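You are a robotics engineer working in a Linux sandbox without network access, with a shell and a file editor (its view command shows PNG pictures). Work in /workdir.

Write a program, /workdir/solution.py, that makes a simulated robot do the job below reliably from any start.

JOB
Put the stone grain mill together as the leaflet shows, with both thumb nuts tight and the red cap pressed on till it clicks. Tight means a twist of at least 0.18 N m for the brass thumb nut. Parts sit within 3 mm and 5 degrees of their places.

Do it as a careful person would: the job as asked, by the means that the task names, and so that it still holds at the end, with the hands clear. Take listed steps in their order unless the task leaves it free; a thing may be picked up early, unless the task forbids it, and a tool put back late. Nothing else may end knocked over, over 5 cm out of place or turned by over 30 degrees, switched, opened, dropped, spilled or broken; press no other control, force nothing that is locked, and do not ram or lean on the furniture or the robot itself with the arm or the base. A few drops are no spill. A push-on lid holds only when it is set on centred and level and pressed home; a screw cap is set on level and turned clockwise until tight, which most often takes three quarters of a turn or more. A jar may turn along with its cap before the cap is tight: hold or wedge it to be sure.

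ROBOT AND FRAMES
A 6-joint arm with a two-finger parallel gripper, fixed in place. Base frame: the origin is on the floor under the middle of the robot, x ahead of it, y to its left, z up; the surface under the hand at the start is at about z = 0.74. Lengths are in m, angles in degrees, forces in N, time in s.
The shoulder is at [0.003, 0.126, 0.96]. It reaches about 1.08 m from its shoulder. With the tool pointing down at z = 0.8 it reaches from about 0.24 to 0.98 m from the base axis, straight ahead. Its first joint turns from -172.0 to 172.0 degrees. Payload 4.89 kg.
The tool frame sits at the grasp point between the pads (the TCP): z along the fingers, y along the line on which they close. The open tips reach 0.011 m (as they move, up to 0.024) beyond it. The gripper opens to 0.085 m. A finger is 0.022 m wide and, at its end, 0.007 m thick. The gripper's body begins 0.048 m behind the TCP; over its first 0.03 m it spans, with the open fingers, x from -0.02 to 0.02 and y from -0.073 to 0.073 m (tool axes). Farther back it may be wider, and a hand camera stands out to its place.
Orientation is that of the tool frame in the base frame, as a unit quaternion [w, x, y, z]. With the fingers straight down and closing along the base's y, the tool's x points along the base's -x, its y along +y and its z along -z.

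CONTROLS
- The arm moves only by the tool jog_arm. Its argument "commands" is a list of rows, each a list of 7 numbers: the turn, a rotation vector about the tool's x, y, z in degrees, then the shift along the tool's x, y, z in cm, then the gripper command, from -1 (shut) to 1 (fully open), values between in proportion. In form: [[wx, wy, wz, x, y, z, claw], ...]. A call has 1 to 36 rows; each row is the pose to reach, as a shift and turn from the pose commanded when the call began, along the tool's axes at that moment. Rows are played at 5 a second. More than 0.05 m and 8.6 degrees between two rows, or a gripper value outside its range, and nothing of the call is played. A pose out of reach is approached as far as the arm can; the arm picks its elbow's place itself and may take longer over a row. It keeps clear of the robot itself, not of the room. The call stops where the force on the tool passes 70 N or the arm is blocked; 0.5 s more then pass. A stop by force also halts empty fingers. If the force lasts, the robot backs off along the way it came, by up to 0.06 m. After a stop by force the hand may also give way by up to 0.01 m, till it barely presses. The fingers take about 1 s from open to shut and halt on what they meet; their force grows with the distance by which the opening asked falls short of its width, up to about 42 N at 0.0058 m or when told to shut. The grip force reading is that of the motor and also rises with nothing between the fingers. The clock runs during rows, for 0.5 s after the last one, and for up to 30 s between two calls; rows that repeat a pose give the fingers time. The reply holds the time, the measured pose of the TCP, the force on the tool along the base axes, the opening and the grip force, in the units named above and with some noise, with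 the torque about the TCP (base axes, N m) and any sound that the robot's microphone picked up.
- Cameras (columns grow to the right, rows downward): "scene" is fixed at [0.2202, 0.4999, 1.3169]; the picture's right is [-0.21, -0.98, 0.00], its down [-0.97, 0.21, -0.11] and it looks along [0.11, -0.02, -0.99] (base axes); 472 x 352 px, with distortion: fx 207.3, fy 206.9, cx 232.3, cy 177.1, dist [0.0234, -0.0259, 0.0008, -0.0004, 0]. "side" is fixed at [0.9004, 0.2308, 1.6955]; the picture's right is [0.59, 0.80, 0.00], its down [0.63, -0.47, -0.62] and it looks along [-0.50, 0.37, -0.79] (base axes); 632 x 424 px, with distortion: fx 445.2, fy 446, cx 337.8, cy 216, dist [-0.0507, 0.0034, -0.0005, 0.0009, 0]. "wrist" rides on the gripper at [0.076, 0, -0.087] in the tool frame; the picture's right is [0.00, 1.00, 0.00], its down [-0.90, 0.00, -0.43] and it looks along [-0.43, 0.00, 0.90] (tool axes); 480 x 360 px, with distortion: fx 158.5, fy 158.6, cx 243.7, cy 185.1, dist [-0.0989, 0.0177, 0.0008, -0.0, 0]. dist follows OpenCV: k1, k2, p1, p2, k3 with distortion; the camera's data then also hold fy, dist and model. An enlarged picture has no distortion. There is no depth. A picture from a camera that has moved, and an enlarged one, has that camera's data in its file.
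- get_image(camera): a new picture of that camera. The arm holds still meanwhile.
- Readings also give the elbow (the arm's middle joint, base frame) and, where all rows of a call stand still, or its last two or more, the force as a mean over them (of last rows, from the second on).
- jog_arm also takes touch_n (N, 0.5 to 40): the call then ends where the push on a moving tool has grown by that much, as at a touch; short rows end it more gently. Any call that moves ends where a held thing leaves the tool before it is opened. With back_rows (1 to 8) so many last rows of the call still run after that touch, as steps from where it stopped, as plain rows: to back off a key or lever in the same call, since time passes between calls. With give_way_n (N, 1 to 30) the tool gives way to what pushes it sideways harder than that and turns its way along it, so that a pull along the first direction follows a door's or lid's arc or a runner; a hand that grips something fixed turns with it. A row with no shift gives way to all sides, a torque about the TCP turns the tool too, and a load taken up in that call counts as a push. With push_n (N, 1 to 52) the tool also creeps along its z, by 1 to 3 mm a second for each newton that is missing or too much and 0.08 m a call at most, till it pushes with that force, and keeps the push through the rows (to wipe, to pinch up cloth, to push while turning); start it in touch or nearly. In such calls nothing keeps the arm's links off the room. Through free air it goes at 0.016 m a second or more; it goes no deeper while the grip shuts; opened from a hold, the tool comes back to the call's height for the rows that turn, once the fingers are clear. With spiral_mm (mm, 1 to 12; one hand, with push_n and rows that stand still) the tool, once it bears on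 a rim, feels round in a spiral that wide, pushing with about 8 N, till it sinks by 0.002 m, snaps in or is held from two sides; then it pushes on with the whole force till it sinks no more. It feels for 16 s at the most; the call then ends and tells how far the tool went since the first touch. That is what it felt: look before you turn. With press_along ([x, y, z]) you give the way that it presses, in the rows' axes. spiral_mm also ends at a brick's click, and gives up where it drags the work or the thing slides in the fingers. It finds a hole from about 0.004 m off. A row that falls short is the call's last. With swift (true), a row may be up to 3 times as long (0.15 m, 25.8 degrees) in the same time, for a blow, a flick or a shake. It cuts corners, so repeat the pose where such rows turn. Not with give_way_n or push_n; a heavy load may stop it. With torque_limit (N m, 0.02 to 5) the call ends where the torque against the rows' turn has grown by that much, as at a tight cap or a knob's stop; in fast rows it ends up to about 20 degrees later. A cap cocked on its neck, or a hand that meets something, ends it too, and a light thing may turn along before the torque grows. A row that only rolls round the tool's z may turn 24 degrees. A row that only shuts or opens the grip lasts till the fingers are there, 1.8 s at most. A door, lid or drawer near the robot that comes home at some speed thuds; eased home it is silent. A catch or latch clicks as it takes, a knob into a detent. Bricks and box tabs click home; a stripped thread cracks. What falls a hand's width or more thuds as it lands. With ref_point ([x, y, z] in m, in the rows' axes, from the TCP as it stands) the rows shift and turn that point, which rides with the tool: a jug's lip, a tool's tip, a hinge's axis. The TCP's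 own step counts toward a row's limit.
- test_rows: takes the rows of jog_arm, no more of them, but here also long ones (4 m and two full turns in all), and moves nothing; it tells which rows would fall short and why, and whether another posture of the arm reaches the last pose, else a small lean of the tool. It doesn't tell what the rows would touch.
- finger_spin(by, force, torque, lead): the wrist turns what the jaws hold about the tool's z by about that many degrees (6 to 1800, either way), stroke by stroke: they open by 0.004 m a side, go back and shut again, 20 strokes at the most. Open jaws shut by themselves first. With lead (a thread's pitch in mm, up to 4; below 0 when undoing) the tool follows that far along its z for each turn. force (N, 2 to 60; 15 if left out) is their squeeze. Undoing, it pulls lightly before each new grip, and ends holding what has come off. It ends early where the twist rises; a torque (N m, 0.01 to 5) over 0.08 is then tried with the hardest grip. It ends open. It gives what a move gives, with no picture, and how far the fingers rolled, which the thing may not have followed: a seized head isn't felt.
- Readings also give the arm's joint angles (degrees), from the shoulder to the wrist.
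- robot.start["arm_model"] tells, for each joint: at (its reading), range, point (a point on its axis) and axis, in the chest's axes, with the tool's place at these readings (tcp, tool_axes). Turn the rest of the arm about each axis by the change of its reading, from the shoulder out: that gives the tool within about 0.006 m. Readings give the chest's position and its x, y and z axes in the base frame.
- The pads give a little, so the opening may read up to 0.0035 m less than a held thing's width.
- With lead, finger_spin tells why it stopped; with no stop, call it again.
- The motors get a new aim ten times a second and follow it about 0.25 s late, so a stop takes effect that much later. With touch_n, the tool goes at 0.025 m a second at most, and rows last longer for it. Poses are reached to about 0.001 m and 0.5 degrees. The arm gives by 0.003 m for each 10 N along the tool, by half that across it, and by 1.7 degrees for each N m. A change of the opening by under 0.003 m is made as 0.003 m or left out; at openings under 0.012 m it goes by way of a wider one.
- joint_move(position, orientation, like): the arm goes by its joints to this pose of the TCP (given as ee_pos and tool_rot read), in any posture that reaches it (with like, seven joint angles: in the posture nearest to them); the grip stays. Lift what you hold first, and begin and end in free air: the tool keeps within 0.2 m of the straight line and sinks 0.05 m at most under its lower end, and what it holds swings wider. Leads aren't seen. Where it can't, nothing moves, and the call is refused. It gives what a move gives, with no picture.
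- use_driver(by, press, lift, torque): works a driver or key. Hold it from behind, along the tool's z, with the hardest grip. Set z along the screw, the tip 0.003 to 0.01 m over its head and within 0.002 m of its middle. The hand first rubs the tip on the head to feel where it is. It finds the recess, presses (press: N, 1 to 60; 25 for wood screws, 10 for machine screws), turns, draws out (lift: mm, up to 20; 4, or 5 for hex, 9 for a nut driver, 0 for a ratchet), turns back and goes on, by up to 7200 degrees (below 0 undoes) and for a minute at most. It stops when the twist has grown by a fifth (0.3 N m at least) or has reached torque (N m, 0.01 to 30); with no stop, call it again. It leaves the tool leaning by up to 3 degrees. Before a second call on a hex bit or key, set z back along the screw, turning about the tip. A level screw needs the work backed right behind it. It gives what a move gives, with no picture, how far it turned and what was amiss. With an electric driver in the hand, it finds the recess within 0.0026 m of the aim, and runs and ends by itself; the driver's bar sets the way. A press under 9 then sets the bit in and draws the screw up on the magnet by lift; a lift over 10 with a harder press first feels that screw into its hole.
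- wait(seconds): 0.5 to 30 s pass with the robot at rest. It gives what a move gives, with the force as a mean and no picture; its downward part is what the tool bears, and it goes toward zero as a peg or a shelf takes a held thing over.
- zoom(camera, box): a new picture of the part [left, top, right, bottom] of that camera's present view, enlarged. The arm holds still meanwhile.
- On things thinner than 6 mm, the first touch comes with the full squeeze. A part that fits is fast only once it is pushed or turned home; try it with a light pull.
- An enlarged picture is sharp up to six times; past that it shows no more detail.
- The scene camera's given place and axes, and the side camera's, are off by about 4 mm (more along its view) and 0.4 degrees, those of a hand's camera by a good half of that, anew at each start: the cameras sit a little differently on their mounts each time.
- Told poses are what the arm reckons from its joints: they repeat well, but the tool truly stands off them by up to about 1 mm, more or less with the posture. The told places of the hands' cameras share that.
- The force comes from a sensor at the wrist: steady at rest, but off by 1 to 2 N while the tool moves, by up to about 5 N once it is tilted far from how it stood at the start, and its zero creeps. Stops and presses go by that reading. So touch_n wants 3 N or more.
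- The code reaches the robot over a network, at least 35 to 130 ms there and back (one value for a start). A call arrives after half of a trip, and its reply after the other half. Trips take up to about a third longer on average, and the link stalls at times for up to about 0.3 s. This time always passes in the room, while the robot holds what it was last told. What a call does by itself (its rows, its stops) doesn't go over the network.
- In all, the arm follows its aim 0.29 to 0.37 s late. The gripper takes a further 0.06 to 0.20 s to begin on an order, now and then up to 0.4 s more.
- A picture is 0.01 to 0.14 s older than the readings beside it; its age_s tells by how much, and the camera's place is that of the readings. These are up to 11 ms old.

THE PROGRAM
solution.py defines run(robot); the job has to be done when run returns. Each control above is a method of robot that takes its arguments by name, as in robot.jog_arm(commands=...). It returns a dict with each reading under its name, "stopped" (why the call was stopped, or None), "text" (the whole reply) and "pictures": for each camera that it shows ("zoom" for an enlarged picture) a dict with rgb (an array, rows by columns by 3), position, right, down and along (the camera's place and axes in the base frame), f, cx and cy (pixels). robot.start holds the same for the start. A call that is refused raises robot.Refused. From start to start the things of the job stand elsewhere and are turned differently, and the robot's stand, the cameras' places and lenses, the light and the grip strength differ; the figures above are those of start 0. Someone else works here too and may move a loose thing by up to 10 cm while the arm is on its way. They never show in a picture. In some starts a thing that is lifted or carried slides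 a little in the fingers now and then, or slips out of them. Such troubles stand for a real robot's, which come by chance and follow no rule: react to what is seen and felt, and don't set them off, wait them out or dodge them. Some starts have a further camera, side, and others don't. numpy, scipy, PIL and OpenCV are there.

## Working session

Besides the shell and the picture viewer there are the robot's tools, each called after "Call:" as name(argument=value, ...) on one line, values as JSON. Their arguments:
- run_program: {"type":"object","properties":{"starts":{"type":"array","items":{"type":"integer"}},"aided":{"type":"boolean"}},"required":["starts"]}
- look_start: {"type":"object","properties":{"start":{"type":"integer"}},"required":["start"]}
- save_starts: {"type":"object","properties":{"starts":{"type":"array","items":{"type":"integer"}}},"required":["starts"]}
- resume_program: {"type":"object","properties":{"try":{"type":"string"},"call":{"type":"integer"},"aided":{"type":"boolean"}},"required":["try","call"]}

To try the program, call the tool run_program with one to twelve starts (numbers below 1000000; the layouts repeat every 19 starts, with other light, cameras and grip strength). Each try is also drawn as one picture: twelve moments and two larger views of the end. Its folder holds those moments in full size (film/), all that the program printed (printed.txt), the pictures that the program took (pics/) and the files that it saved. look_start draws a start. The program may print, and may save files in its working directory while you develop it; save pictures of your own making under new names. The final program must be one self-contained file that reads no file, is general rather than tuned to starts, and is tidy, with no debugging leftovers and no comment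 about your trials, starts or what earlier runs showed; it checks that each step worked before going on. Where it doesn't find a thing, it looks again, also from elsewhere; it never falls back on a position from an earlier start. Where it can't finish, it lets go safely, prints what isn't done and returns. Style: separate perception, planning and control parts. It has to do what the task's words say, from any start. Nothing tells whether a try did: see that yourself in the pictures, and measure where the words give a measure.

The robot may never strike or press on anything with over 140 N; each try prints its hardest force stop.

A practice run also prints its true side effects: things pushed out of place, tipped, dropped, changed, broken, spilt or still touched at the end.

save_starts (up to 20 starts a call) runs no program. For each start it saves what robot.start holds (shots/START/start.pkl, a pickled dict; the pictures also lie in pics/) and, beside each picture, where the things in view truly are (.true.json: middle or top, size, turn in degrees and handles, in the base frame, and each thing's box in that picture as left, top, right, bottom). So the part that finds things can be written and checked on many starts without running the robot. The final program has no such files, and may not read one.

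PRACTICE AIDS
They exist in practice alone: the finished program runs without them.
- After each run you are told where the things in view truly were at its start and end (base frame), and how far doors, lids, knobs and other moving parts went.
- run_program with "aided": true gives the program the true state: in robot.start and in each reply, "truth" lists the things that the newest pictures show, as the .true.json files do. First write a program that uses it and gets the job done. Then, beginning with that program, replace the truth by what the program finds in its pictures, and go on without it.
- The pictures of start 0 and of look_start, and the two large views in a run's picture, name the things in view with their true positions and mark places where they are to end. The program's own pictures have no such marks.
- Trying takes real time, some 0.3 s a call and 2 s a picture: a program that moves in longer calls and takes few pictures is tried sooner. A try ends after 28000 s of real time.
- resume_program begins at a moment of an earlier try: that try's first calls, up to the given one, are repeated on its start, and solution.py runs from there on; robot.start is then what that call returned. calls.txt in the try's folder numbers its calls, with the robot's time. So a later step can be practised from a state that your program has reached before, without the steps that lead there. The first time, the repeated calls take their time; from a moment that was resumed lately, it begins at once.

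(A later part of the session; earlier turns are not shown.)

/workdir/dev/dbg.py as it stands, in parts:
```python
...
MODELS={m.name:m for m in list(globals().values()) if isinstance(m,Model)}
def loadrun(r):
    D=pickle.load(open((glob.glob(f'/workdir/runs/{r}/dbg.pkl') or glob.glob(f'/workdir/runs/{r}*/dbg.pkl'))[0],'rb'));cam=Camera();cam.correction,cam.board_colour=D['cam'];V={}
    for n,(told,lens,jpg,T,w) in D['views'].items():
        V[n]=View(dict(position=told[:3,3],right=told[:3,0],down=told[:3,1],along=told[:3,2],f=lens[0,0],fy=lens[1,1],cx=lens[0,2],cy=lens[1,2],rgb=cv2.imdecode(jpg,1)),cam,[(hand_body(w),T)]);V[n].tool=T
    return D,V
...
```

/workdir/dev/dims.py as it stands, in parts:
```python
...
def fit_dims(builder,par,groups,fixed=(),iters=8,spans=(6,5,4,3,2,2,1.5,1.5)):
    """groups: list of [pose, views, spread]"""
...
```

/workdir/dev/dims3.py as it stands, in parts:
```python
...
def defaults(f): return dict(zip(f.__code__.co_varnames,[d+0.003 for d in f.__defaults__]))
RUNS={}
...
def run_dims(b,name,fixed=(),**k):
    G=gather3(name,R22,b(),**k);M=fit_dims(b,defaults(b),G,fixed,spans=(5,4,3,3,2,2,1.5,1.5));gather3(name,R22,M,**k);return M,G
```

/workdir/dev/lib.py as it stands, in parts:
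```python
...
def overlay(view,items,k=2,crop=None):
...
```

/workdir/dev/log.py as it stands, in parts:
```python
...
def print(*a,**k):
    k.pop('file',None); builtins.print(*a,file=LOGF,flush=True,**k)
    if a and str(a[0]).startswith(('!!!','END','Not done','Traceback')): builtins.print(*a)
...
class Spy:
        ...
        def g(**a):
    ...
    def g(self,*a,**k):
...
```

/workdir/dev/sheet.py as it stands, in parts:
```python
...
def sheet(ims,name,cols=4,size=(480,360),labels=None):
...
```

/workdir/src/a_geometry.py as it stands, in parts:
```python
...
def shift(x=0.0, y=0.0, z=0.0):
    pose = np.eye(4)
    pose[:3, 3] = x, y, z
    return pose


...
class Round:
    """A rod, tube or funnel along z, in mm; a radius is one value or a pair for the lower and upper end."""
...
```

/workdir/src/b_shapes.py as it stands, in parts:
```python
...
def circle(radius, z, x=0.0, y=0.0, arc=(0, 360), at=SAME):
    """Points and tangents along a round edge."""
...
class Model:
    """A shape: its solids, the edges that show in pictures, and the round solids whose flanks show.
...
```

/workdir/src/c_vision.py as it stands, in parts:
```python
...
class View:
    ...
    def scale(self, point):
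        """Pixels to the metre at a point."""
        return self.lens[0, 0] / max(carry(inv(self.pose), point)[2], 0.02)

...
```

View /workdir/m1.png

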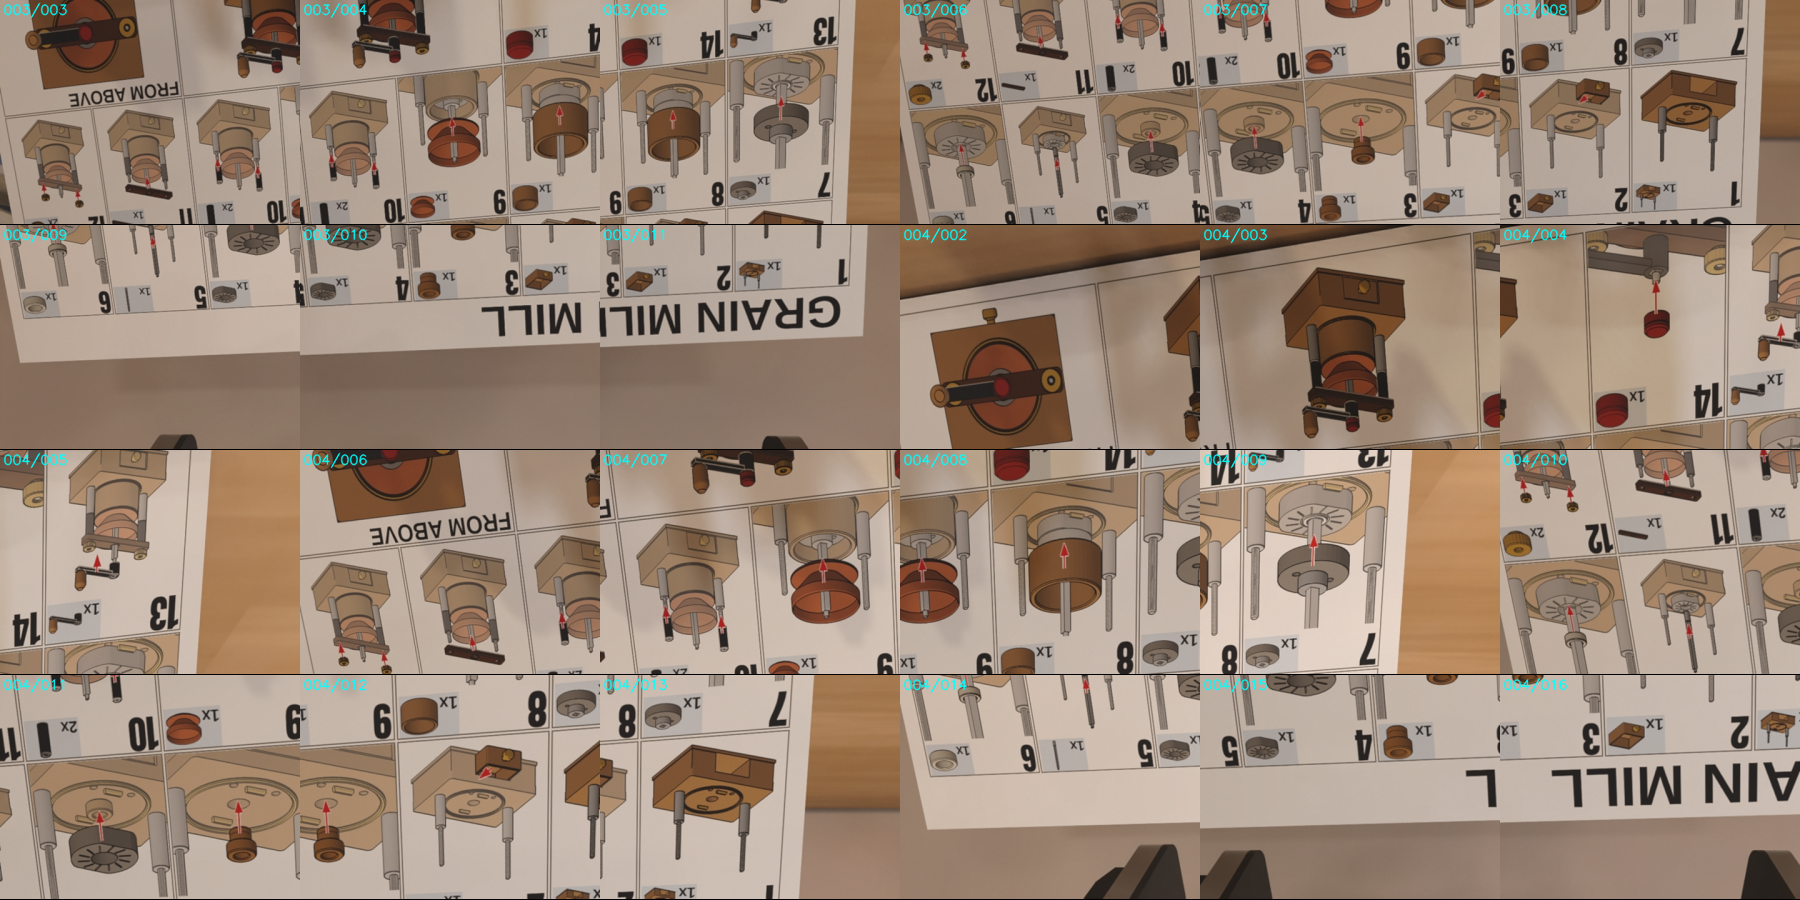

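```bash
cd /workdir; python3 - <<'EOF'
import cv2,numpy as np
a=cv2.imread('runs/004_start0/pics/002_zoom.png');b=cv2.imread('runs/004_start0/pics/003_zoom.png');print(a.shape)
A=cv2.resize(a[110:360,20:320],None,fx=4,fy=4,interpolation=cv2.INTER_CUBIC);B=cv2.resize(b[50:300,130:330],None,fx=4,fy=4,interpolation=cv2.INTER_CUBIC)
cv2.imwrite('m1.png',np.clip(np.hstack([A,B])*1.5,0,255))
EOF
```

```text
(358, 480, 3)Traceback (most recent call last):
  File "<stdin>", line 4, in <module>
    return _nx.concatenate(arrs, 1, dtype=dtype, casting=casting)
           ~~~~~~~~~~~~~~~^^^^^^^^^^^^^^^^^^^^^^^^^^^^^^^^^^^^^^^
ValueError: all the input array dimensions except for the concatenation axis must match exactly, but along dimension 0, the array at index 0 has size 992 and the array at index 1 has size 1000
```

View /workdir/m1.png

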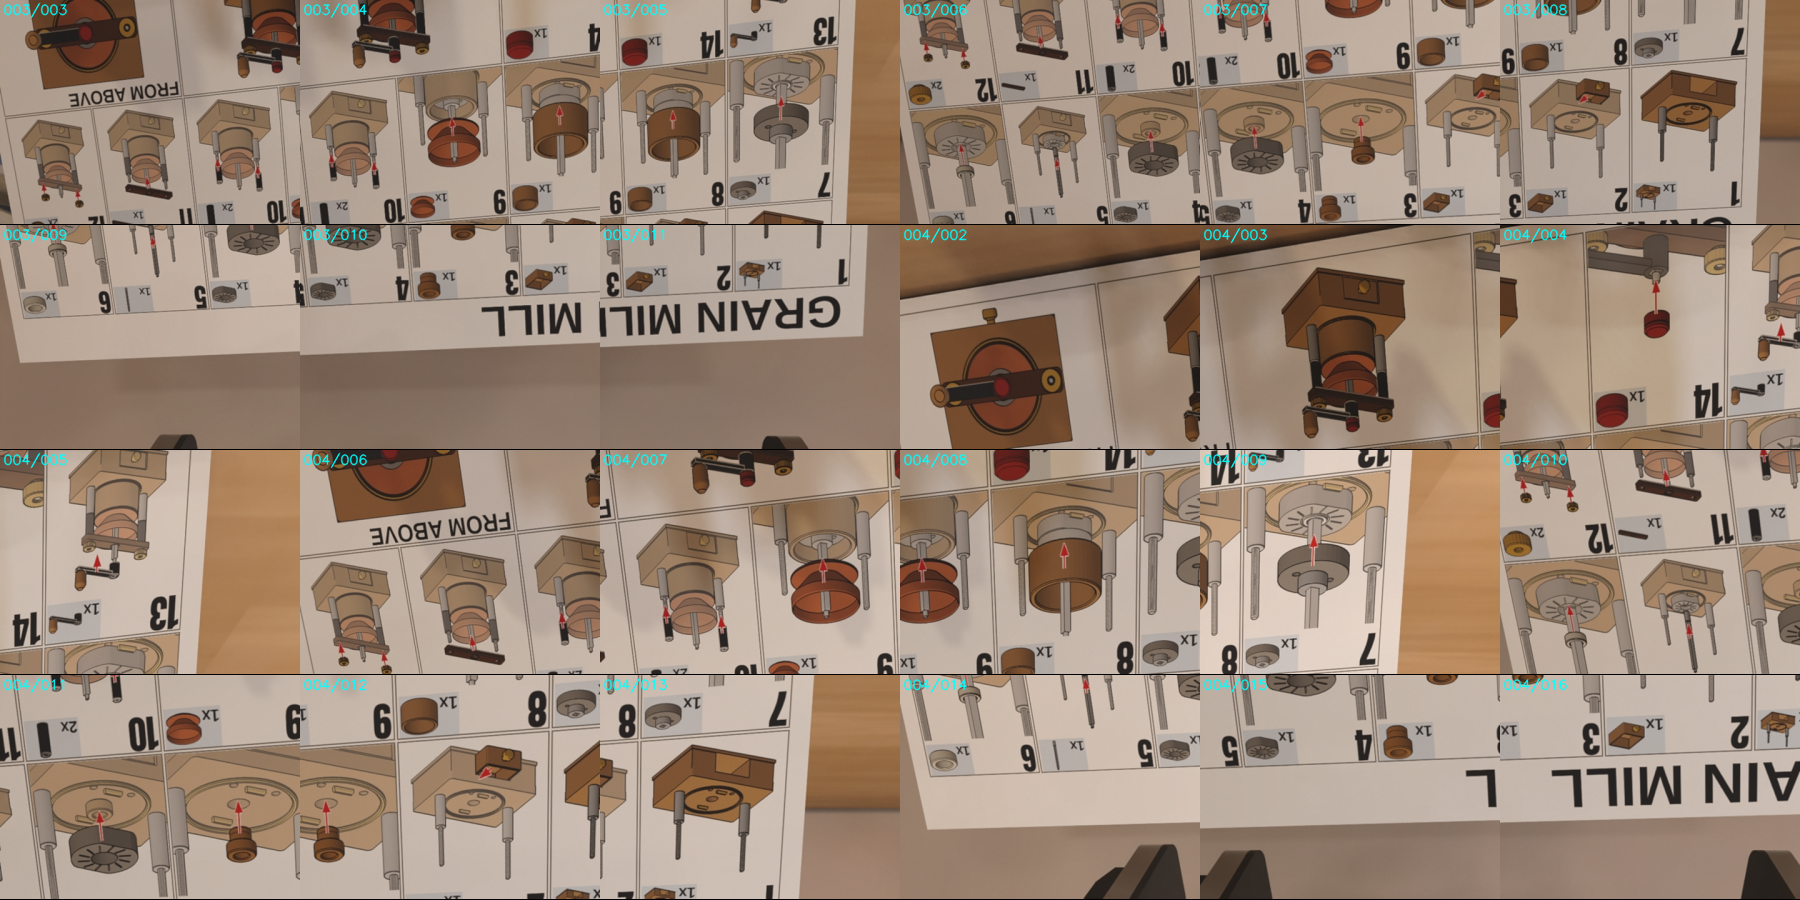

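```bash
cd /workdir; python3 - <<'EOF'
import cv2,numpy as np
a=cv2.imread('runs/004_start0/pics/002_zoom.png')
A=cv2.resize(a[110:358,20:320],None,fx=4,fy=4,interpolation=cv2.INTER_CUBIC)
cv2.imwrite('m1.png',np.clip(A*1.5,0,255).astype('u1'))
EOF
```

```text
(no output)
```

View /workdir/m1.png

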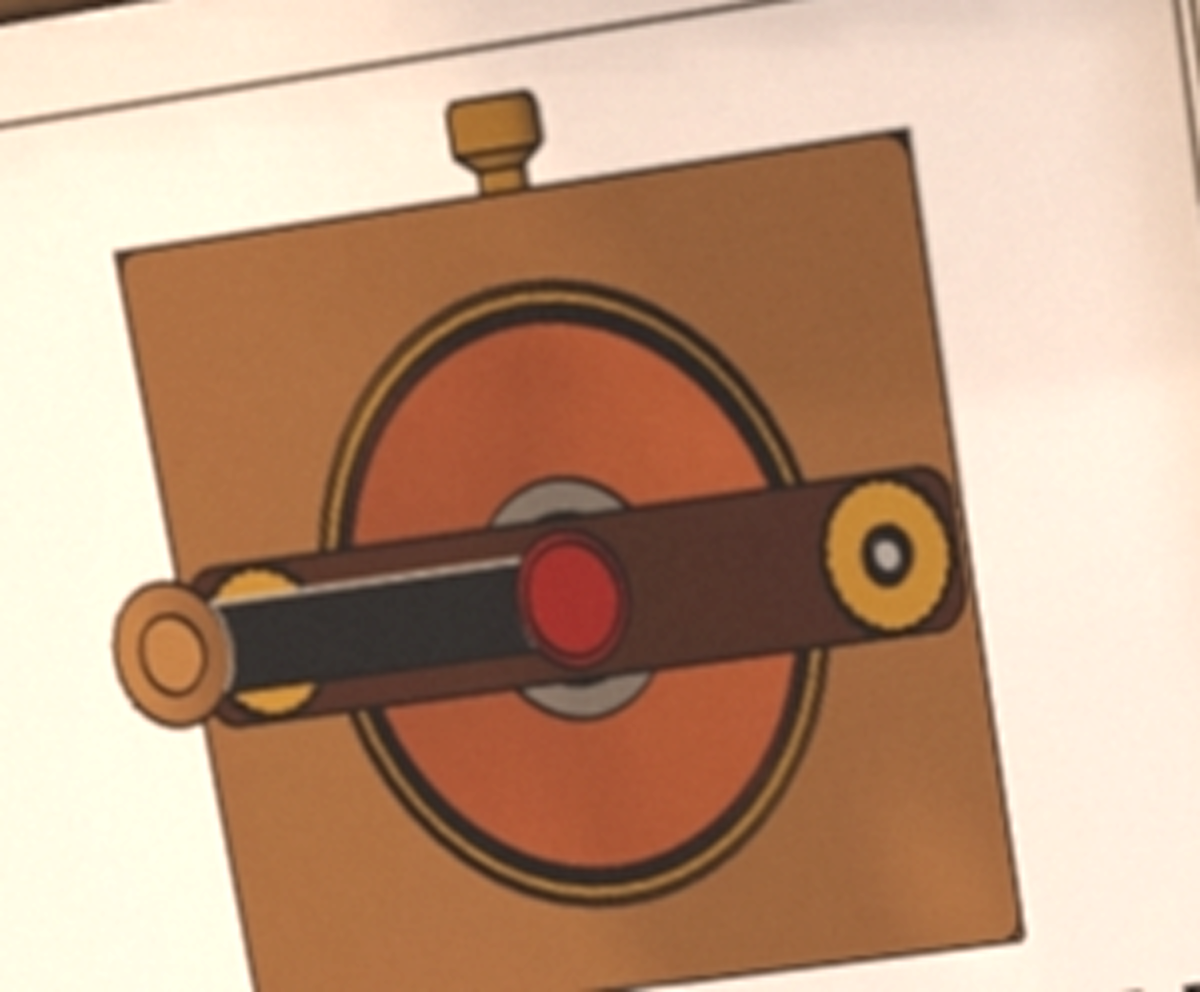

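```bash
cd /workdir; cat > /tmp/t.py <<'EOF'
exec(open('/workdir/dev/dims3.py').read())
D,V=loadrun('023_start41')
ims=[]
for name in ('hopper','red cap'):
    last={}
    for n,nm,P,P0,vs in D['ov']:
        if nm==name and len(vs)<=2 and V[vs[0]].scale(P[:3,3])>1500:
            for k in vs: last[k]=P
    ims+=[overlay(V[k],[(MODELS[name],P)],k=2) for k,P in list(last.items())[:6 if name=='hopper' else 3]]
sheet([np.clip((im/255.)**0.7*255,0,255).astype('u1') for im in ims],'m1.png',cols=3,size=(640,480))
EOF
python3 /tmp/t.py
```

```text
(no output)
```

View /workdir/m1.png

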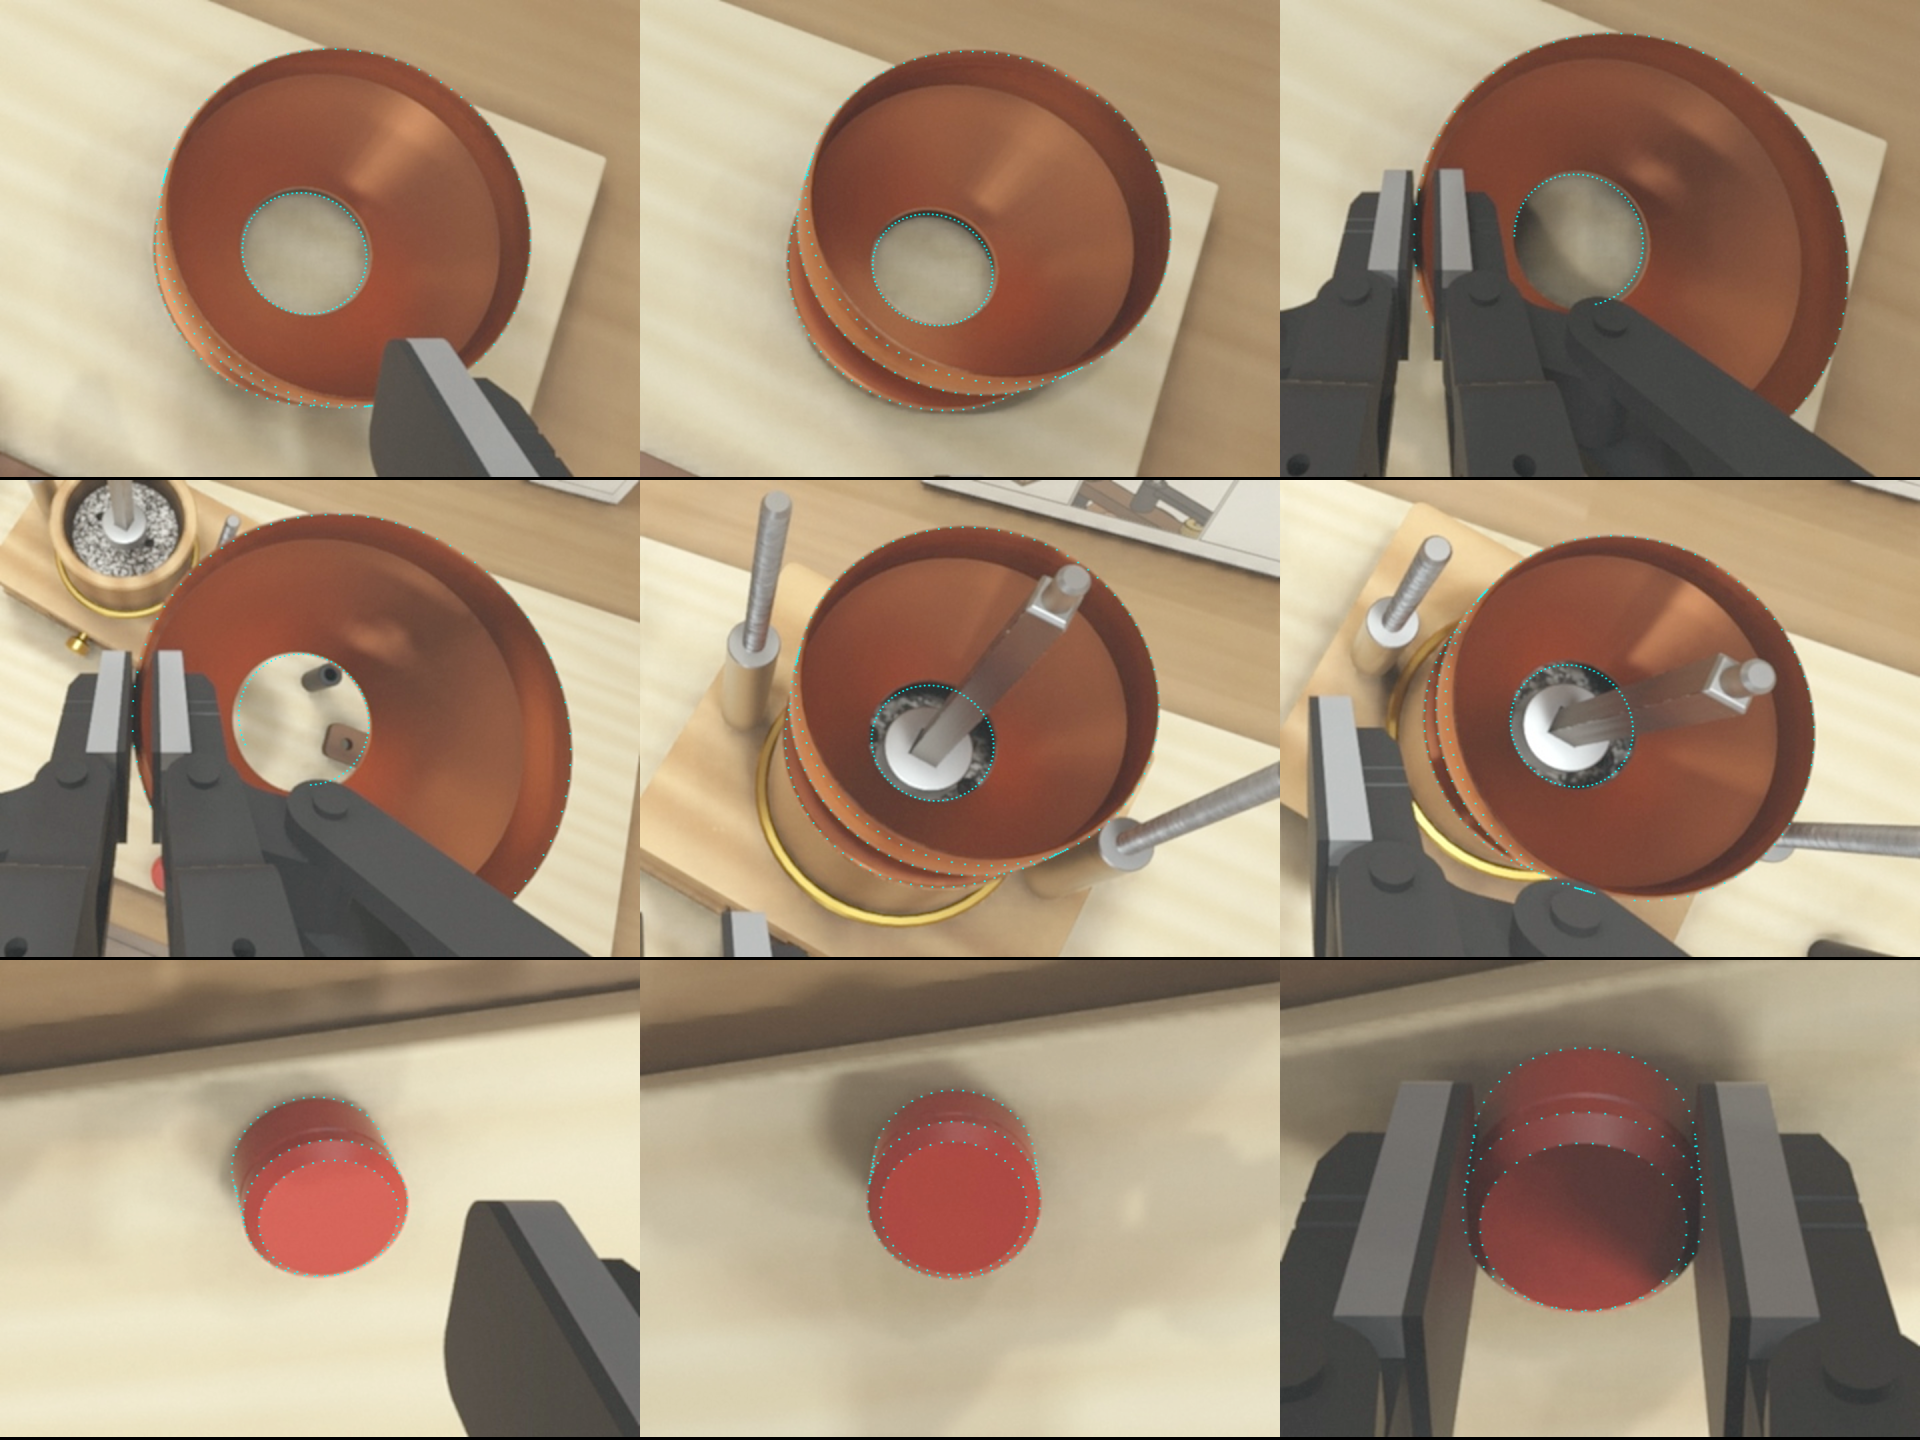

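```bash
cd /workdir; cat > /tmp/t.py <<'EOF'
exec(open('/workdir/dev/dims3.py').read())
R22=['023_start38','023_start40','023_start41','023_start42','023_start43','023_start56']
def hop(R=49.5,top=52.0,k=38.0,Ri=48.5,ko=37.5,F=48.4,fz=8.0,r=20.5,rz=7.0):
    return Model("hopper", [Round((k, top), R, Ri, paint="copper"), Round((9, k), (r+1.5, R), (r+0.5, Ri), paint="copper"),
                          Round((6, 8), F, r+.3), Round((0, 5), 40, 38)],
               [circle(R, top), circle(Ri, k), circle(R,ko), circle(F, fz), circle(r, rz)], flanks=(0,), period=0)
G=[]
for r in R22:
    RUNS[r]=loadrun(r);D,V=RUNS[r];g=D['states']['end']['things'][0][0][2,3];seen=set()
    for n,nm,P,P0,vs in D['ov']:
        if nm=='hopper' and len(vs)==2 and V[vs[0]].scale(P[:3,3])>900 and tuple(vs) not in seen:
            seen.add(tuple(vs));z=g if P[2,3]-g<.02 else g+.114
            G.append([shift(*P[:2,3],z),[V[k] for k in vs],[.002,.002,5e-5,1e-4,1e-4,.05]])
print(len(G))
M=fit_dims(hop,defaults(hop),G,(),spans=(6,5,4,3,3,2,2,1.5,1.5))
ims=[overlay(v,[(M,g[0])],k=3,crop=10) for g in G[4:6] for v in g[1]]
def cap(R=11.9,b=12.6,r=10.0,top=15.0,low=0.5):
    return Model("red cap", [Round((0, b), R, paint="red"), Round((b, top), (R, r), paint="red")],
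            [circle(R, b), circle(r, top), circle(R, low)], flanks=(0,), period=0)
R22=['023_start40','023_start41','023_start56']
M,G=run_dims(cap,'red cap')
ims+=[overlay(v,[(M,g[0])],k=3,crop=10) for g in G[:1] for v in g[1][1:]]
sheet([np.clip((im/255.)**0.7*255,0,255).astype('u1') for im in ims],'m1.png',cols=3,size=(600,500))
EOF
python3 /tmp/t.py
```

```text
12
hop R=48.89 top=52.40 k=34.54 Ri=49.52 ko=31.71 F=48.88 fz=9.22(~0.2) r=20.64 rz=7.87
  x closing-outlook 0.01  x closing-outlook 0.01
cap R=11.96 b=13.02 r=10.01 top=15.15 low=0.74
  x closing-outlook 0.04  x closing-outlook -0.00
```

View /workdir/m1.png

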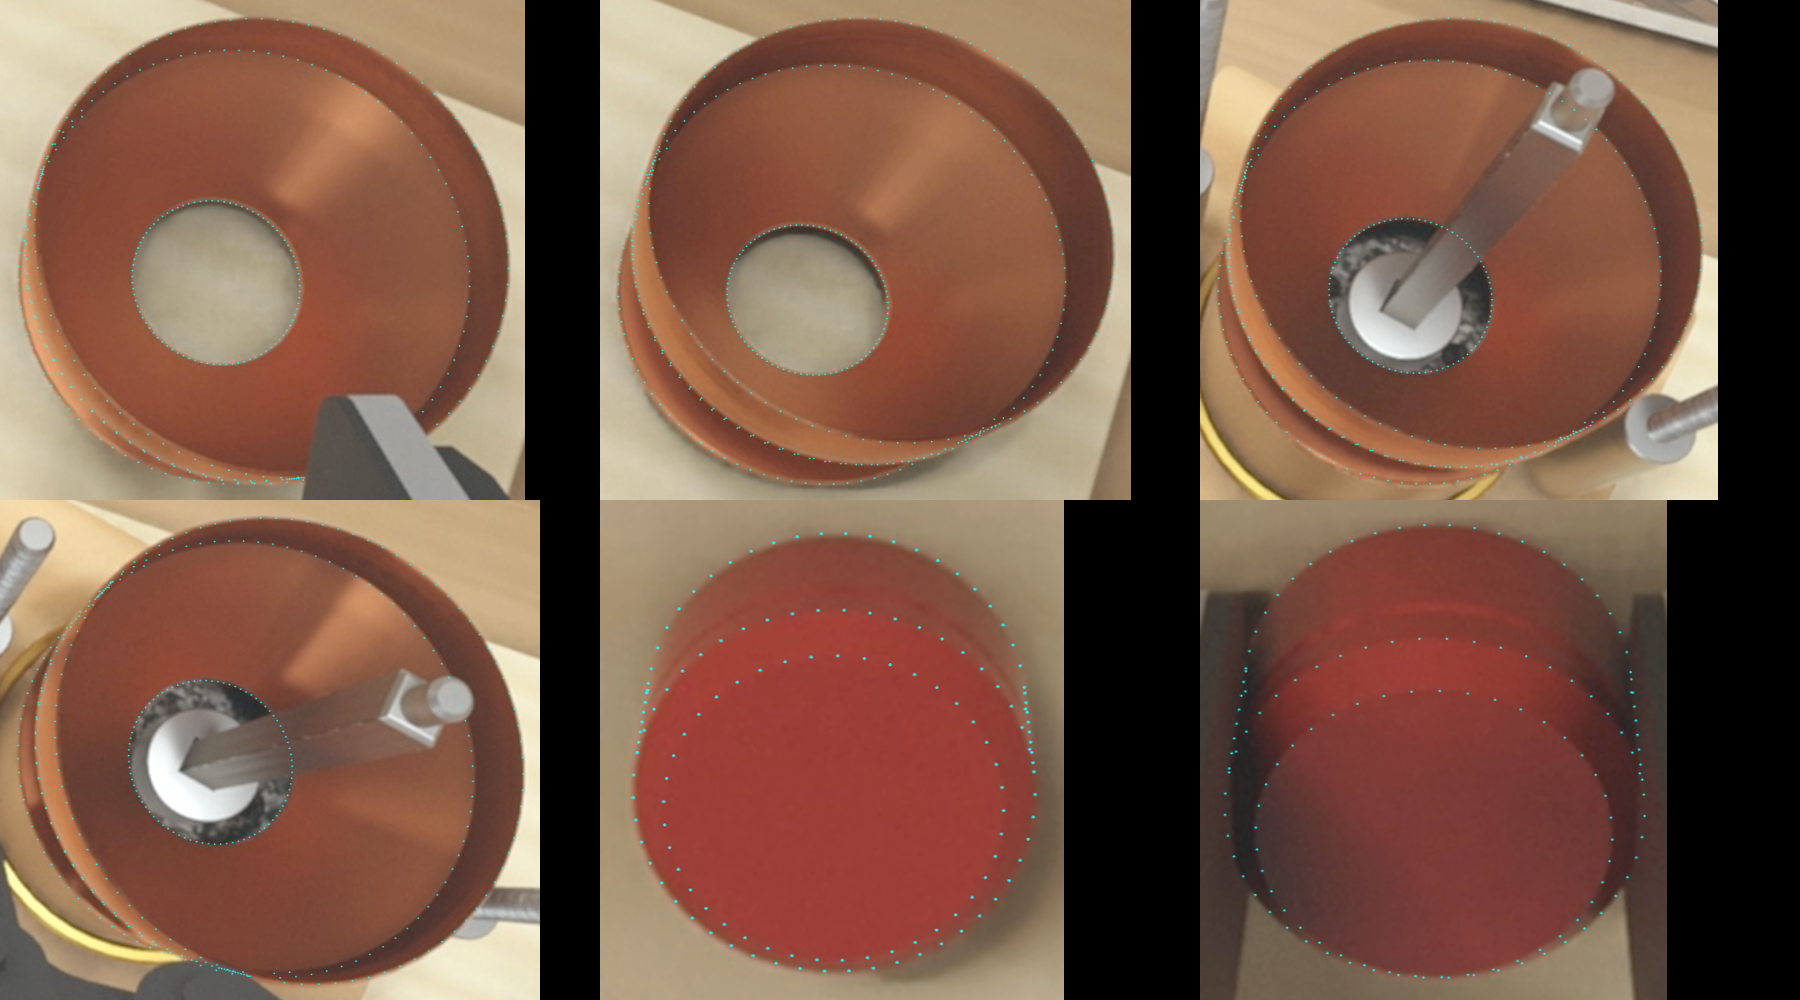

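```bash
cd /workdir; for f in $(grep -l "slipped\|left the tool" runs/*/log.txt); do echo "== $f"; grep -B7 -A7 "left the tool" $f | grep -v SLIDE | cut -c1-190; done
```

```text
== runs/023_start43/log.txt
  TRUE black sleeve [ 67.   1. 147.] foot 122 yaw 23.0 tilt 0 | stand [0.43, 0.57, 0.851] 0.0
  TRUE black sleeve [-68.   0. 147.] foot 122 yaw 107.0 tilt 0 | stand [0.43, 0.57, 0.851] 0.0
do ['bridge bar'] #499 t=940
pick ['bridge bar'] #499 t=940
    see bridge bar #504 e0.72 p0.56 s0.83 d[-1.11  0.6  -0.14 -0.1  -0.19 -0.03]
    see bridge bar #511 e0.68 p0.33 s0.60 d[ 0.78  0.04  0.79  0.14 -0.31  0.05]
    in hand d [ 0.53 -0.03 -0.27  0.01  0.25 -0.04] true-believed [-0.27 -0.53  0.03] tilt 0/0.5
    #512 jog_ar [] stopped in row 6: the held thing left the tool; the commanded pose is now the measured one at[260.94 -85.93  50.85] F=[ 0.17 -0.5   0.76] T=[0.12 0.09 0.  ] w=0.0 
!!! SETBACK the part has slipped out of the fingers #512
find_missing ['bridge bar']
  still missing []
pick ['bridge bar'] #521 t=987
    see bridge bar #526 e0.73 p0.54 s0.83 d[-0.37  0.2   0.32 -0.09 -0.1  -0.02]
    see bridge bar #533 e0.67 p0.40 s0.65 d[ 0.39  0.03  0.57  0.12 -0.16 -0.12]
    in hand d [ 0.16 -0.03 -0.16  0.02  0.08  0.14] true-believed [-0.27 -0.59  0.07] tilt 0/0.3
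== runs/023_start48/log.txt
  TRUE flour catcher [ -0.3 -31.1  26. ] foot 8 yaw 0.0 tilt 0 | stand [0.484, 0.702, 0.851] -5.0
do ['bronze bush'] #89 t=217
pick ['bronze bush'] #89 t=217
    see bronze bush #94 e0.74 p0.57 s0.85 d[-0.07  0.01  0.98 -0.38 -0.04 -7.  ]
    see bronze bush #103 e0.72 p0.48 s0.83 d[-0.22  0.11 -0.32 -0.06 -0.02 -0.01]
    in hand d [-0.03  0.13  0.02 -0.03  0.05  0.  ] true-believed [ 0.06 -0.12 -0.04] tilt 0/0.2
  held bronze bush w 28.1 lean 0 F [-0.11 -0.7  -0.81]
    #105 jog_ar [] stopped in row 6: the held thing left the tool; the commanded pose is now the measured one at[-145.3     8.77  171.44] F=[ 0.3 -0.6 -0.4] T=[ 0.08  0.05 -0.02] w=0.0 ['hea
!!! SETBACK the part has slipped out of the fingers #105
find_missing ['bronze bush']
  still missing []
pick ['bronze bush'] #113 t=270
    see bronze bush #118 e0.71 p0.55 s0.85 d[ 0.59 -0.02 -0.07 -0.06 -0.1   4.28]
    see bronze bush #125 e0.72 p0.40 s0.83 d[ 0.02 -0.08 -0.19 -0.02  0.03 -0.  ]
    in hand d [ 0.12  0.08  0.02 -0.01 -0.02  0.  ] true-believed [ 0.29 -0.06  0.  ] tilt 0/0.1
--
  TRUE bronze bush [ 0.  0. 61.] foot 48 yaw -162.0 tilt 0 | stand [0.484, 0.702, 0.851] -5.0
do ['bed stone'] #143 t=320
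pick ['bed stone'] #143 t=320
    see bed stone #148 e0.67 p0.60 s0.77 d[-0.39 -0.46  0.43  0.06 -0.01  1.12]
    see bed stone #156 e0.67 p0.40 s0.75 d[-0.27  0.4   0.59 -0.15 -0.17  0.17]
    in hand d [-0.01  0.06 -0.03 -0.03 -0.21 -0.02] true-believed [ 0.42 -0.45 -0.67] tilt 0/0.4
  held bed stone w 72.0 lean -0 F [-0.01 -0.47 -1.02]
    #158 jog_ar [] stopped in row 31: the held thing left the tool; the commanded pose is now the measured one at[ 0.24  0.64 87.47] F=[ 0.19 -0.08  0.18] T=[0.03 0.   0.  ] w=54.0 
!!! SETBACK the part has slipped out of the fingers #158
find_missing ['bed stone']
  still missing ['bed stone']
find_missing ['bed stone']
  still missing ['bed stone']
find_missing ['bed stone']
  still missing ['bed stone']
== runs/023_start56/log.txt
  LOWER crank gap -0.0 in stand [-284.61   37.99   10.77] yaw -22.8 tilt 87.2 F [ 0.5 -0.2 -1.2]
pick ['crank'] #510 t=1445
    see crank #515 e0.76 p0.50 s0.90 d[-0.04 -1.18 -0.28 -0.33  0.37 -1.13]
    see crank #524 e0.71 p0.34 s0.74 d[ 0.11  0.83  0.62  0.77 -0.28  0.73]
    in hand d [-0.02  0.09 -0.89  0.51 -0.38  0.18] true-believed [-0.12 -0.53  0.25] tilt 87/87.3
  held crank w 25.5 lean -42 F [-0.02  0.09 -2.44]
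set_down [] #525 t=1473
    #526 jog_ar [] stopped in row 15: the held thing left the tool; the commanded pose is now the measured one at[-267.01  179.77  123.13] F=[ 0.9 -0.8 -0.4] T=[0.16 0.09 0.1 ] w=0.0 
!!! SETBACK the part has slipped out of the fingers #526
find_missing ['crank']
  still missing []
pick ['crank'] #534 t=1493
    see crank #539 e0.66 p0.58 s0.97 d[-0.23 -0.42  0.06 -0.21  0.11  0.17]
    see crank #546 e0.77 p0.50 s0.52 d[ 0.52 -0.07 -0.05  0.86  0.18  0.27]
    in hand d [-0.44 -0.04 -0.01 -0.41  0.08  0.18] true-believed [ 0.68 -0.09  0.13] tilt 87/87.2
```

```bash
cd /workdir; for s in 38 40 41 42 43 56; do echo == $s; grep -A1 "finger" runs/023_start$s/log.txt | grep "finger_\|finger \|tool z" | sed -E "s/.*\] (the twist[^ ]* [^ ]*|None|[a-z ]{10}).* F=\[([^]]*)\].*/\1 F \2/; s/ +tool z ([0-9.]{5})[0-9]* .*rolled: ([-0-9]*).*/z \1 r \2;/" | paste - - | head -9 | tr '\n\t' '  '; echo; done; grep -B6 -A22 "fingers missed the casing" runs/023_start40/log.txt | cut -c1-170; grep -h "cam \[" runs/023*/log.txt
```

```text
== 38
None F -0.24 -0.39  0.25 z 217.7 r 1000; None F -0.1  -0.43  0.19 z 215.0 r 900; the twist at F -0.3  -0.08  0.2  z 214.6 r 277; None F -0.11 -0.69  0.27 z 219.7 r 1040; None F -0.98 -0.31  0.04 z 216.9 r 900; the twist at F -0.34 -0.32  0.44 z 216.5 r 277; the twist at F -0.43 -0.6   0.09 z 216.5 r 0; the twist at F -0.53 -0.49  0.1  z 216.7 r 0; the twist at F -0.22  0.24 -0.04 z 217.5 r 0; 
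== 40
None F  0.12 -0.25 -0.32 z 216.1 r 1000; None F  0.09 -0.13 -0.43 z 213.8 r 900; the twist at F  0.   0.1 -0.1 z 213.4 r 280; None F  0.17  0.06 -0.67 z 217.3 r 1010; None F  0.29  0.18 -0.83 z 214.6 r 900; the twist at F  0.28 -0.53 -0.59 z 213.5 r 280; 
== 41
None F -0.25  0.12  0.49 z 216.1 r 1170; None F -0.02  0.05  0.54 z 212.4 r 900; None F -0.07  0.55  0.78 z 210.6 r 721; None F -0.45  0.31  0.79 z 212.5 r 731; the twist at F -0.1   0.26  0.77 z 212.1 r 209; None F -0.31  0.26  0.74 z 216.7 r 1030; None F 0.05 0.4  0.45 z 215.0 r 900; None F -0.18  0.29  0.68 z 213.7 r 457; the twist at F -0.05  0.13  0.8  z 213.7 r 0; 
== 42
None F -0.71  0.58 -0.17 z 217.7 r 1110; None F -0.62  0.43 -0.21 z 216.2 r 900; the twist at F -0.83  0.74 -0.26 z 216.1 r 151; the twist at F -0.7   0.6  -0.21 z 216.9 r 1; the twist at F  0.06  0.7  -0.44 z 217.6 r 323; the twist at F -0.58  0.69 -0.07 z 217.9 r 0; the twist at F -0.72  0.1  -0.06 z 217.4 r 0; the twist at F -0.14  0.54  0.22 z 218.0 r 1; the twist at F -0.66  1.14 -0.19 z 218.0 r 322; 
== 43
None F  0.35 -0.85  0.97 z 216.0 r 1180; None F  0.42 -0.75  1.12 z 212.2 r 900; the twist at F  0.41 -0.94  0.8  z 211.8 r 81; None F  0.27 -0.97  0.42 z 218.5 r 970; None F  0.34 -1.09  0.71 z 215.9 r 900; the twist at F  0.78 -0.78  0.84 z 215.9 r 305; the twist at F  0.39 -0.96  1.16 z 216.5 r 0; the twist at F  0.47 -1.42  1.33 z 216.3 r 0; the twist at F  1.01 -1.05  0.87 z 217.3 r 0; 
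== 56
None F  0.09 -0.64  0.11 z 217.5 r 900; None F  0.57 -1.03 -0.32 z 215.0 r 900; the twist at F  0.9  -0.5  -0.39 z 213.4 r 451; None F  0.53 -0.68 -0.47 z 218.7 r 910; None F  0.34 -0.94 -0.28 z 216.2 r 900; None F  0.73 -0.46 -0.35 z 214.8 r 730; the twist at F  0.51 -0.18 -0.56 z 214.5 r 488; 
    see runner stone #244 e0.68 p0.66 s0.88 d[ 0.14 -0.97 -1.1  -0.07  0.11  0.17]
  TRUE steel spindle [  0.   0. 138.] foot 54 yaw -1.0 tilt 0 | stand [0.33, 0.57, 0.851] 0.0
  TRUE round runner stone [ 0. -1. 99.] foot 83 yaw -1.0 tilt 0 | stand [0.33, 0.57, 0.851] 0.0
do ['casing'] #245 t=487
pick ['casing'] #245 t=487
    see casing #250 e0.67 p0.39 s0.76 d[ 0.02  1.25 -0.01  0.45  0.08 -4.24]
!!! SETBACK the fingers missed the casing #257
find_missing ['casing']
  still missing []
pick ['casing'] #264 t=535
    see casing #269 e0.68 p0.60 s0.77 d[ 1.26 -0.06 -0.16 -0.27 -0.16  1.57]
    see casing #276 e0.79 p0.37 s0.26 d[ 0.14 -0.44 -0.45  0.22  3.44  0.31]
    in hand d [ 0.59 -0.08 -0.03  0.04 -1.23 -0.45] true-believed [0.53 0.23 0.58] tilt 1/1.3
  held casing w 9.7 lean 40 F [-0.4  -1.08 -1.87]
!!! SETBACK no clear way for the arm #277
!!! SETBACK no clear way for the arm #278
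put_away [] #279 t=572
set_down [] #279 t=572
    see casing #283 e0.77 p0.44 s0.26 d[-0.38 -0.5  -0.15 -0.17  2.22  0.13]
SLIDE 0.20 [-0.32  0.   -0.31 -0.14  0.04 -0.29]
    in hand d [ 0.18  0.24  0.03 -0.15 -1.12 -0.17] true-believed [ 0.84 -0.59 -0.37] tilt 1/1.1
  trim err [ 0.33  0.25 -0.55] [ 0.17 -0.16  0.18]
    #288 jog_ar [5] touch at[-296.25 -100.6     0.01] F=[ 0.3 -0.5 -1.3] T=[ 0.01  0.13 -0.02] w=9.7 
  LOWER casing gap 0.7 in stand [-296.25 -100.6     0.01] yaw -164.6 tilt 0.3 F [ 0.3 -0.5 -1.3]
pick ['casing'] #290 t=594
    see casing #295 e0.66 p0.59 s0.80 d[-0.78  0.77 -0.45  0.   -0.17 -4.53]
    see casing #301 e0.78 p0.33 s0.27 d[-2.46 -0.21  0.19  0.48  3.13 -0.09]
    in hand d [-0.83  0.9  -0.02  0.3  -1.97  0.59] true-believed [ 0.86 -0.2  -0.25] tilt 1/2.0
  held casing w 10.1 lean 48 F [-0.83 -1.31 -2.09]
  cam [ 0.58 -0.38 -1.44 -0.01 -0.13 -0.34] stand [371.26 492.9  752.98] yaw 177.0 tilt 0.3 missing []
  cam [ 2.3  -0.1  -2.18 -0.18 -0.08 -0.05] stand [330.13 569.69 752.49] yaw -0.2 tilt 0.1 missing []
  cam [ 2.93  1.86  1.3  -0.25 -0.14 -0.28] stand [310.88 710.7  752.03] yaw -10.0 tilt 0.0 missing []
  cam [ 0.14 -0.59 -3.46 -0.    0.33 -0.14] stand [482.48 404.45 752.35] yaw -97.3 tilt 0.1 missing []
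  cam [ 1.41  1.14 -5.67  0.01 -0.   -0.09] stand [430.58 569.07 751.9 ] yaw 0.0 tilt 0.1 missing []
  cam [ 1.47  2.14 -4.61 -0.11 -0.    0.21] stand [354.2  720.41 751.89] yaw -93.9 tilt 0.2 missing []
  cam [-0.75  1.36 -1.64 -0.32  0.14 -0.02] stand [502.7  732.91 752.18] yaw 11.4 tilt 0.1 missing []
  cam [ 1.43 -0.37  1.41 -0.06 -0.02 -0.13] stand [402.75 679.9  752.19] yaw 22.6 tilt 0.1 missing []
```

```bash
cd /workdir; grep -A40 -m1 "^tighten" runs/023_start42/log.txt | cut -c1-210 | head -36; grep -h "TRUE" runs/023_start4[23]/log.txt | grep -o "stand \[.*" | uniq -c; sed -n '250,258p' runs/023_start40/calls.txt | cut -c1-200; grep -m3 -A1 finger_spin runs/023_start42/calls.txt | cut -c1-300
```

```text
tighten ['thumb nut', 'thumb nut'] #480 t=920
    #487 finger [1800, 1.25, 0.28] None at F=[-0.71  0.58 -0.17] T=[-0.11 -0.1   0.03] w=41.6 
      tool z 217.75291837756683 ['fingers rolled: 1110.0']
    #488 finger [1800, 1.25, 0.28] None at F=[-0.62  0.43 -0.21] T=[-0.09 -0.12  0.03] w=41.6 
      tool z 216.25291837756689 ['fingers rolled: 900.0']
    #489 finger [1800, 1.25, 0.28] the twist at the wrist rose to the torque asked for at F=[-0.83  0.74 -0.26] T=[-0.14 -0.07  0.04] w=41.6 
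      tool z 216.1529183775669 ['fingers rolled: 151.0']
!!! SETBACK the thumb nut doesn't get tight: the twist at the wrist rose to the torque asked for #490
tighten ['thumb nut', 'thumb nut'] #491 t=1089
    #496 finger [1800, 1.25, 0.28] the twist at the wrist rose to the torque asked for at F=[-0.7   0.6  -0.21] T=[-0.09 -0.15  0.04] w=41.6 
      tool z 216.9529183775669 ['fingers rolled: 1.0']
!!! SETBACK the thumb nut doesn't get tight: the twist at the wrist rose to the torque asked for #497
tighten ['thumb nut', 'thumb nut'] #498 t=1112
    #505 finger [1800, 1.25, 0.28] the twist at the wrist rose to the torque asked for at F=[ 0.06  0.7  -0.44] T=[-0.12  0.    0.03] w=41.6 
      tool z 217.65291837756683 ['fingers rolled: 323.0']
!!! SETBACK the thumb nut doesn't get tight: the twist at the wrist rose to the torque asked for #506
tighten ['thumb nut', 'thumb nut'] #507 t=1184
    #514 finger [1800, 1.25, 0.28] the twist at the wrist rose to the torque asked for at F=[-0.58  0.69 -0.07] T=[-0.1  -0.09  0.03] w=41.6 
      tool z 217.95291837756693 ['fingers rolled: 0.0']
!!! SETBACK the thumb nut doesn't get tight: the twist at the wrist rose to the torque asked for #515
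tighten ['thumb nut', 'thumb nut'] #516 t=1210
    #523 finger [1800, 1.25, 0.28] the twist at the wrist rose to the torque asked for at F=[-0.72  0.1  -0.06] T=[-0.03 -0.12  0.04] w=41.6 
      tool z 217.45291837756687 ['fingers rolled: 0.0']
!!! SETBACK the thumb nut doesn't get tight: the twist at the wrist rose to the torque asked for #524
tighten ['thumb nut', 'thumb nut'] #525 t=1236
    #529 finger [1800, 1.25, 0.28] the twist at the wrist rose to the torque asked for at F=[-0.14  0.54  0.22] T=[-0.09 -0.06  0.03] w=41.6 
      tool z 218.0529183775669 ['fingers rolled: 1.0']
!!! SETBACK the thumb nut doesn't get tight: the twist at the wrist rose to the torque asked for #530
tighten ['thumb nut', 'thumb nut'] #531 t=1258
    #535 finger [1800, 1.25, 0.28] the twist at the wrist rose to the torque asked for at F=[-0.66  1.14 -0.19] T=[-0.17 -0.15  0.01] w=41.6 
      tool z 218.0529183775669 ['fingers rolled: 322.0']
!!! SETBACK the thumb nut doesn't get tight: the twist at the wrist rose to the torque asked for #536
Traceback (most recent call last):
  File "solution.py", line 1965, in do
    finish(step, self.placed[step])
    ~~~~~~^^^^^^^^^^^^^^^^^^^^^^^^^
250 501.6 s zoom
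251 506.1 s jog_arm
252 508.0 s jog_arm
253 509.3 s jog_arm
254 509.3 s zoom
255 512.5 s jog_arm
256 514.6 s jog_arm
257 516.7 s jog_arm
258 518.5 s jog_arm
487 996.3 s finger_spin
488 1059.9 s finger_spin
489 1085.6 s finger_spin
490 1087.5 s jog_arm
```

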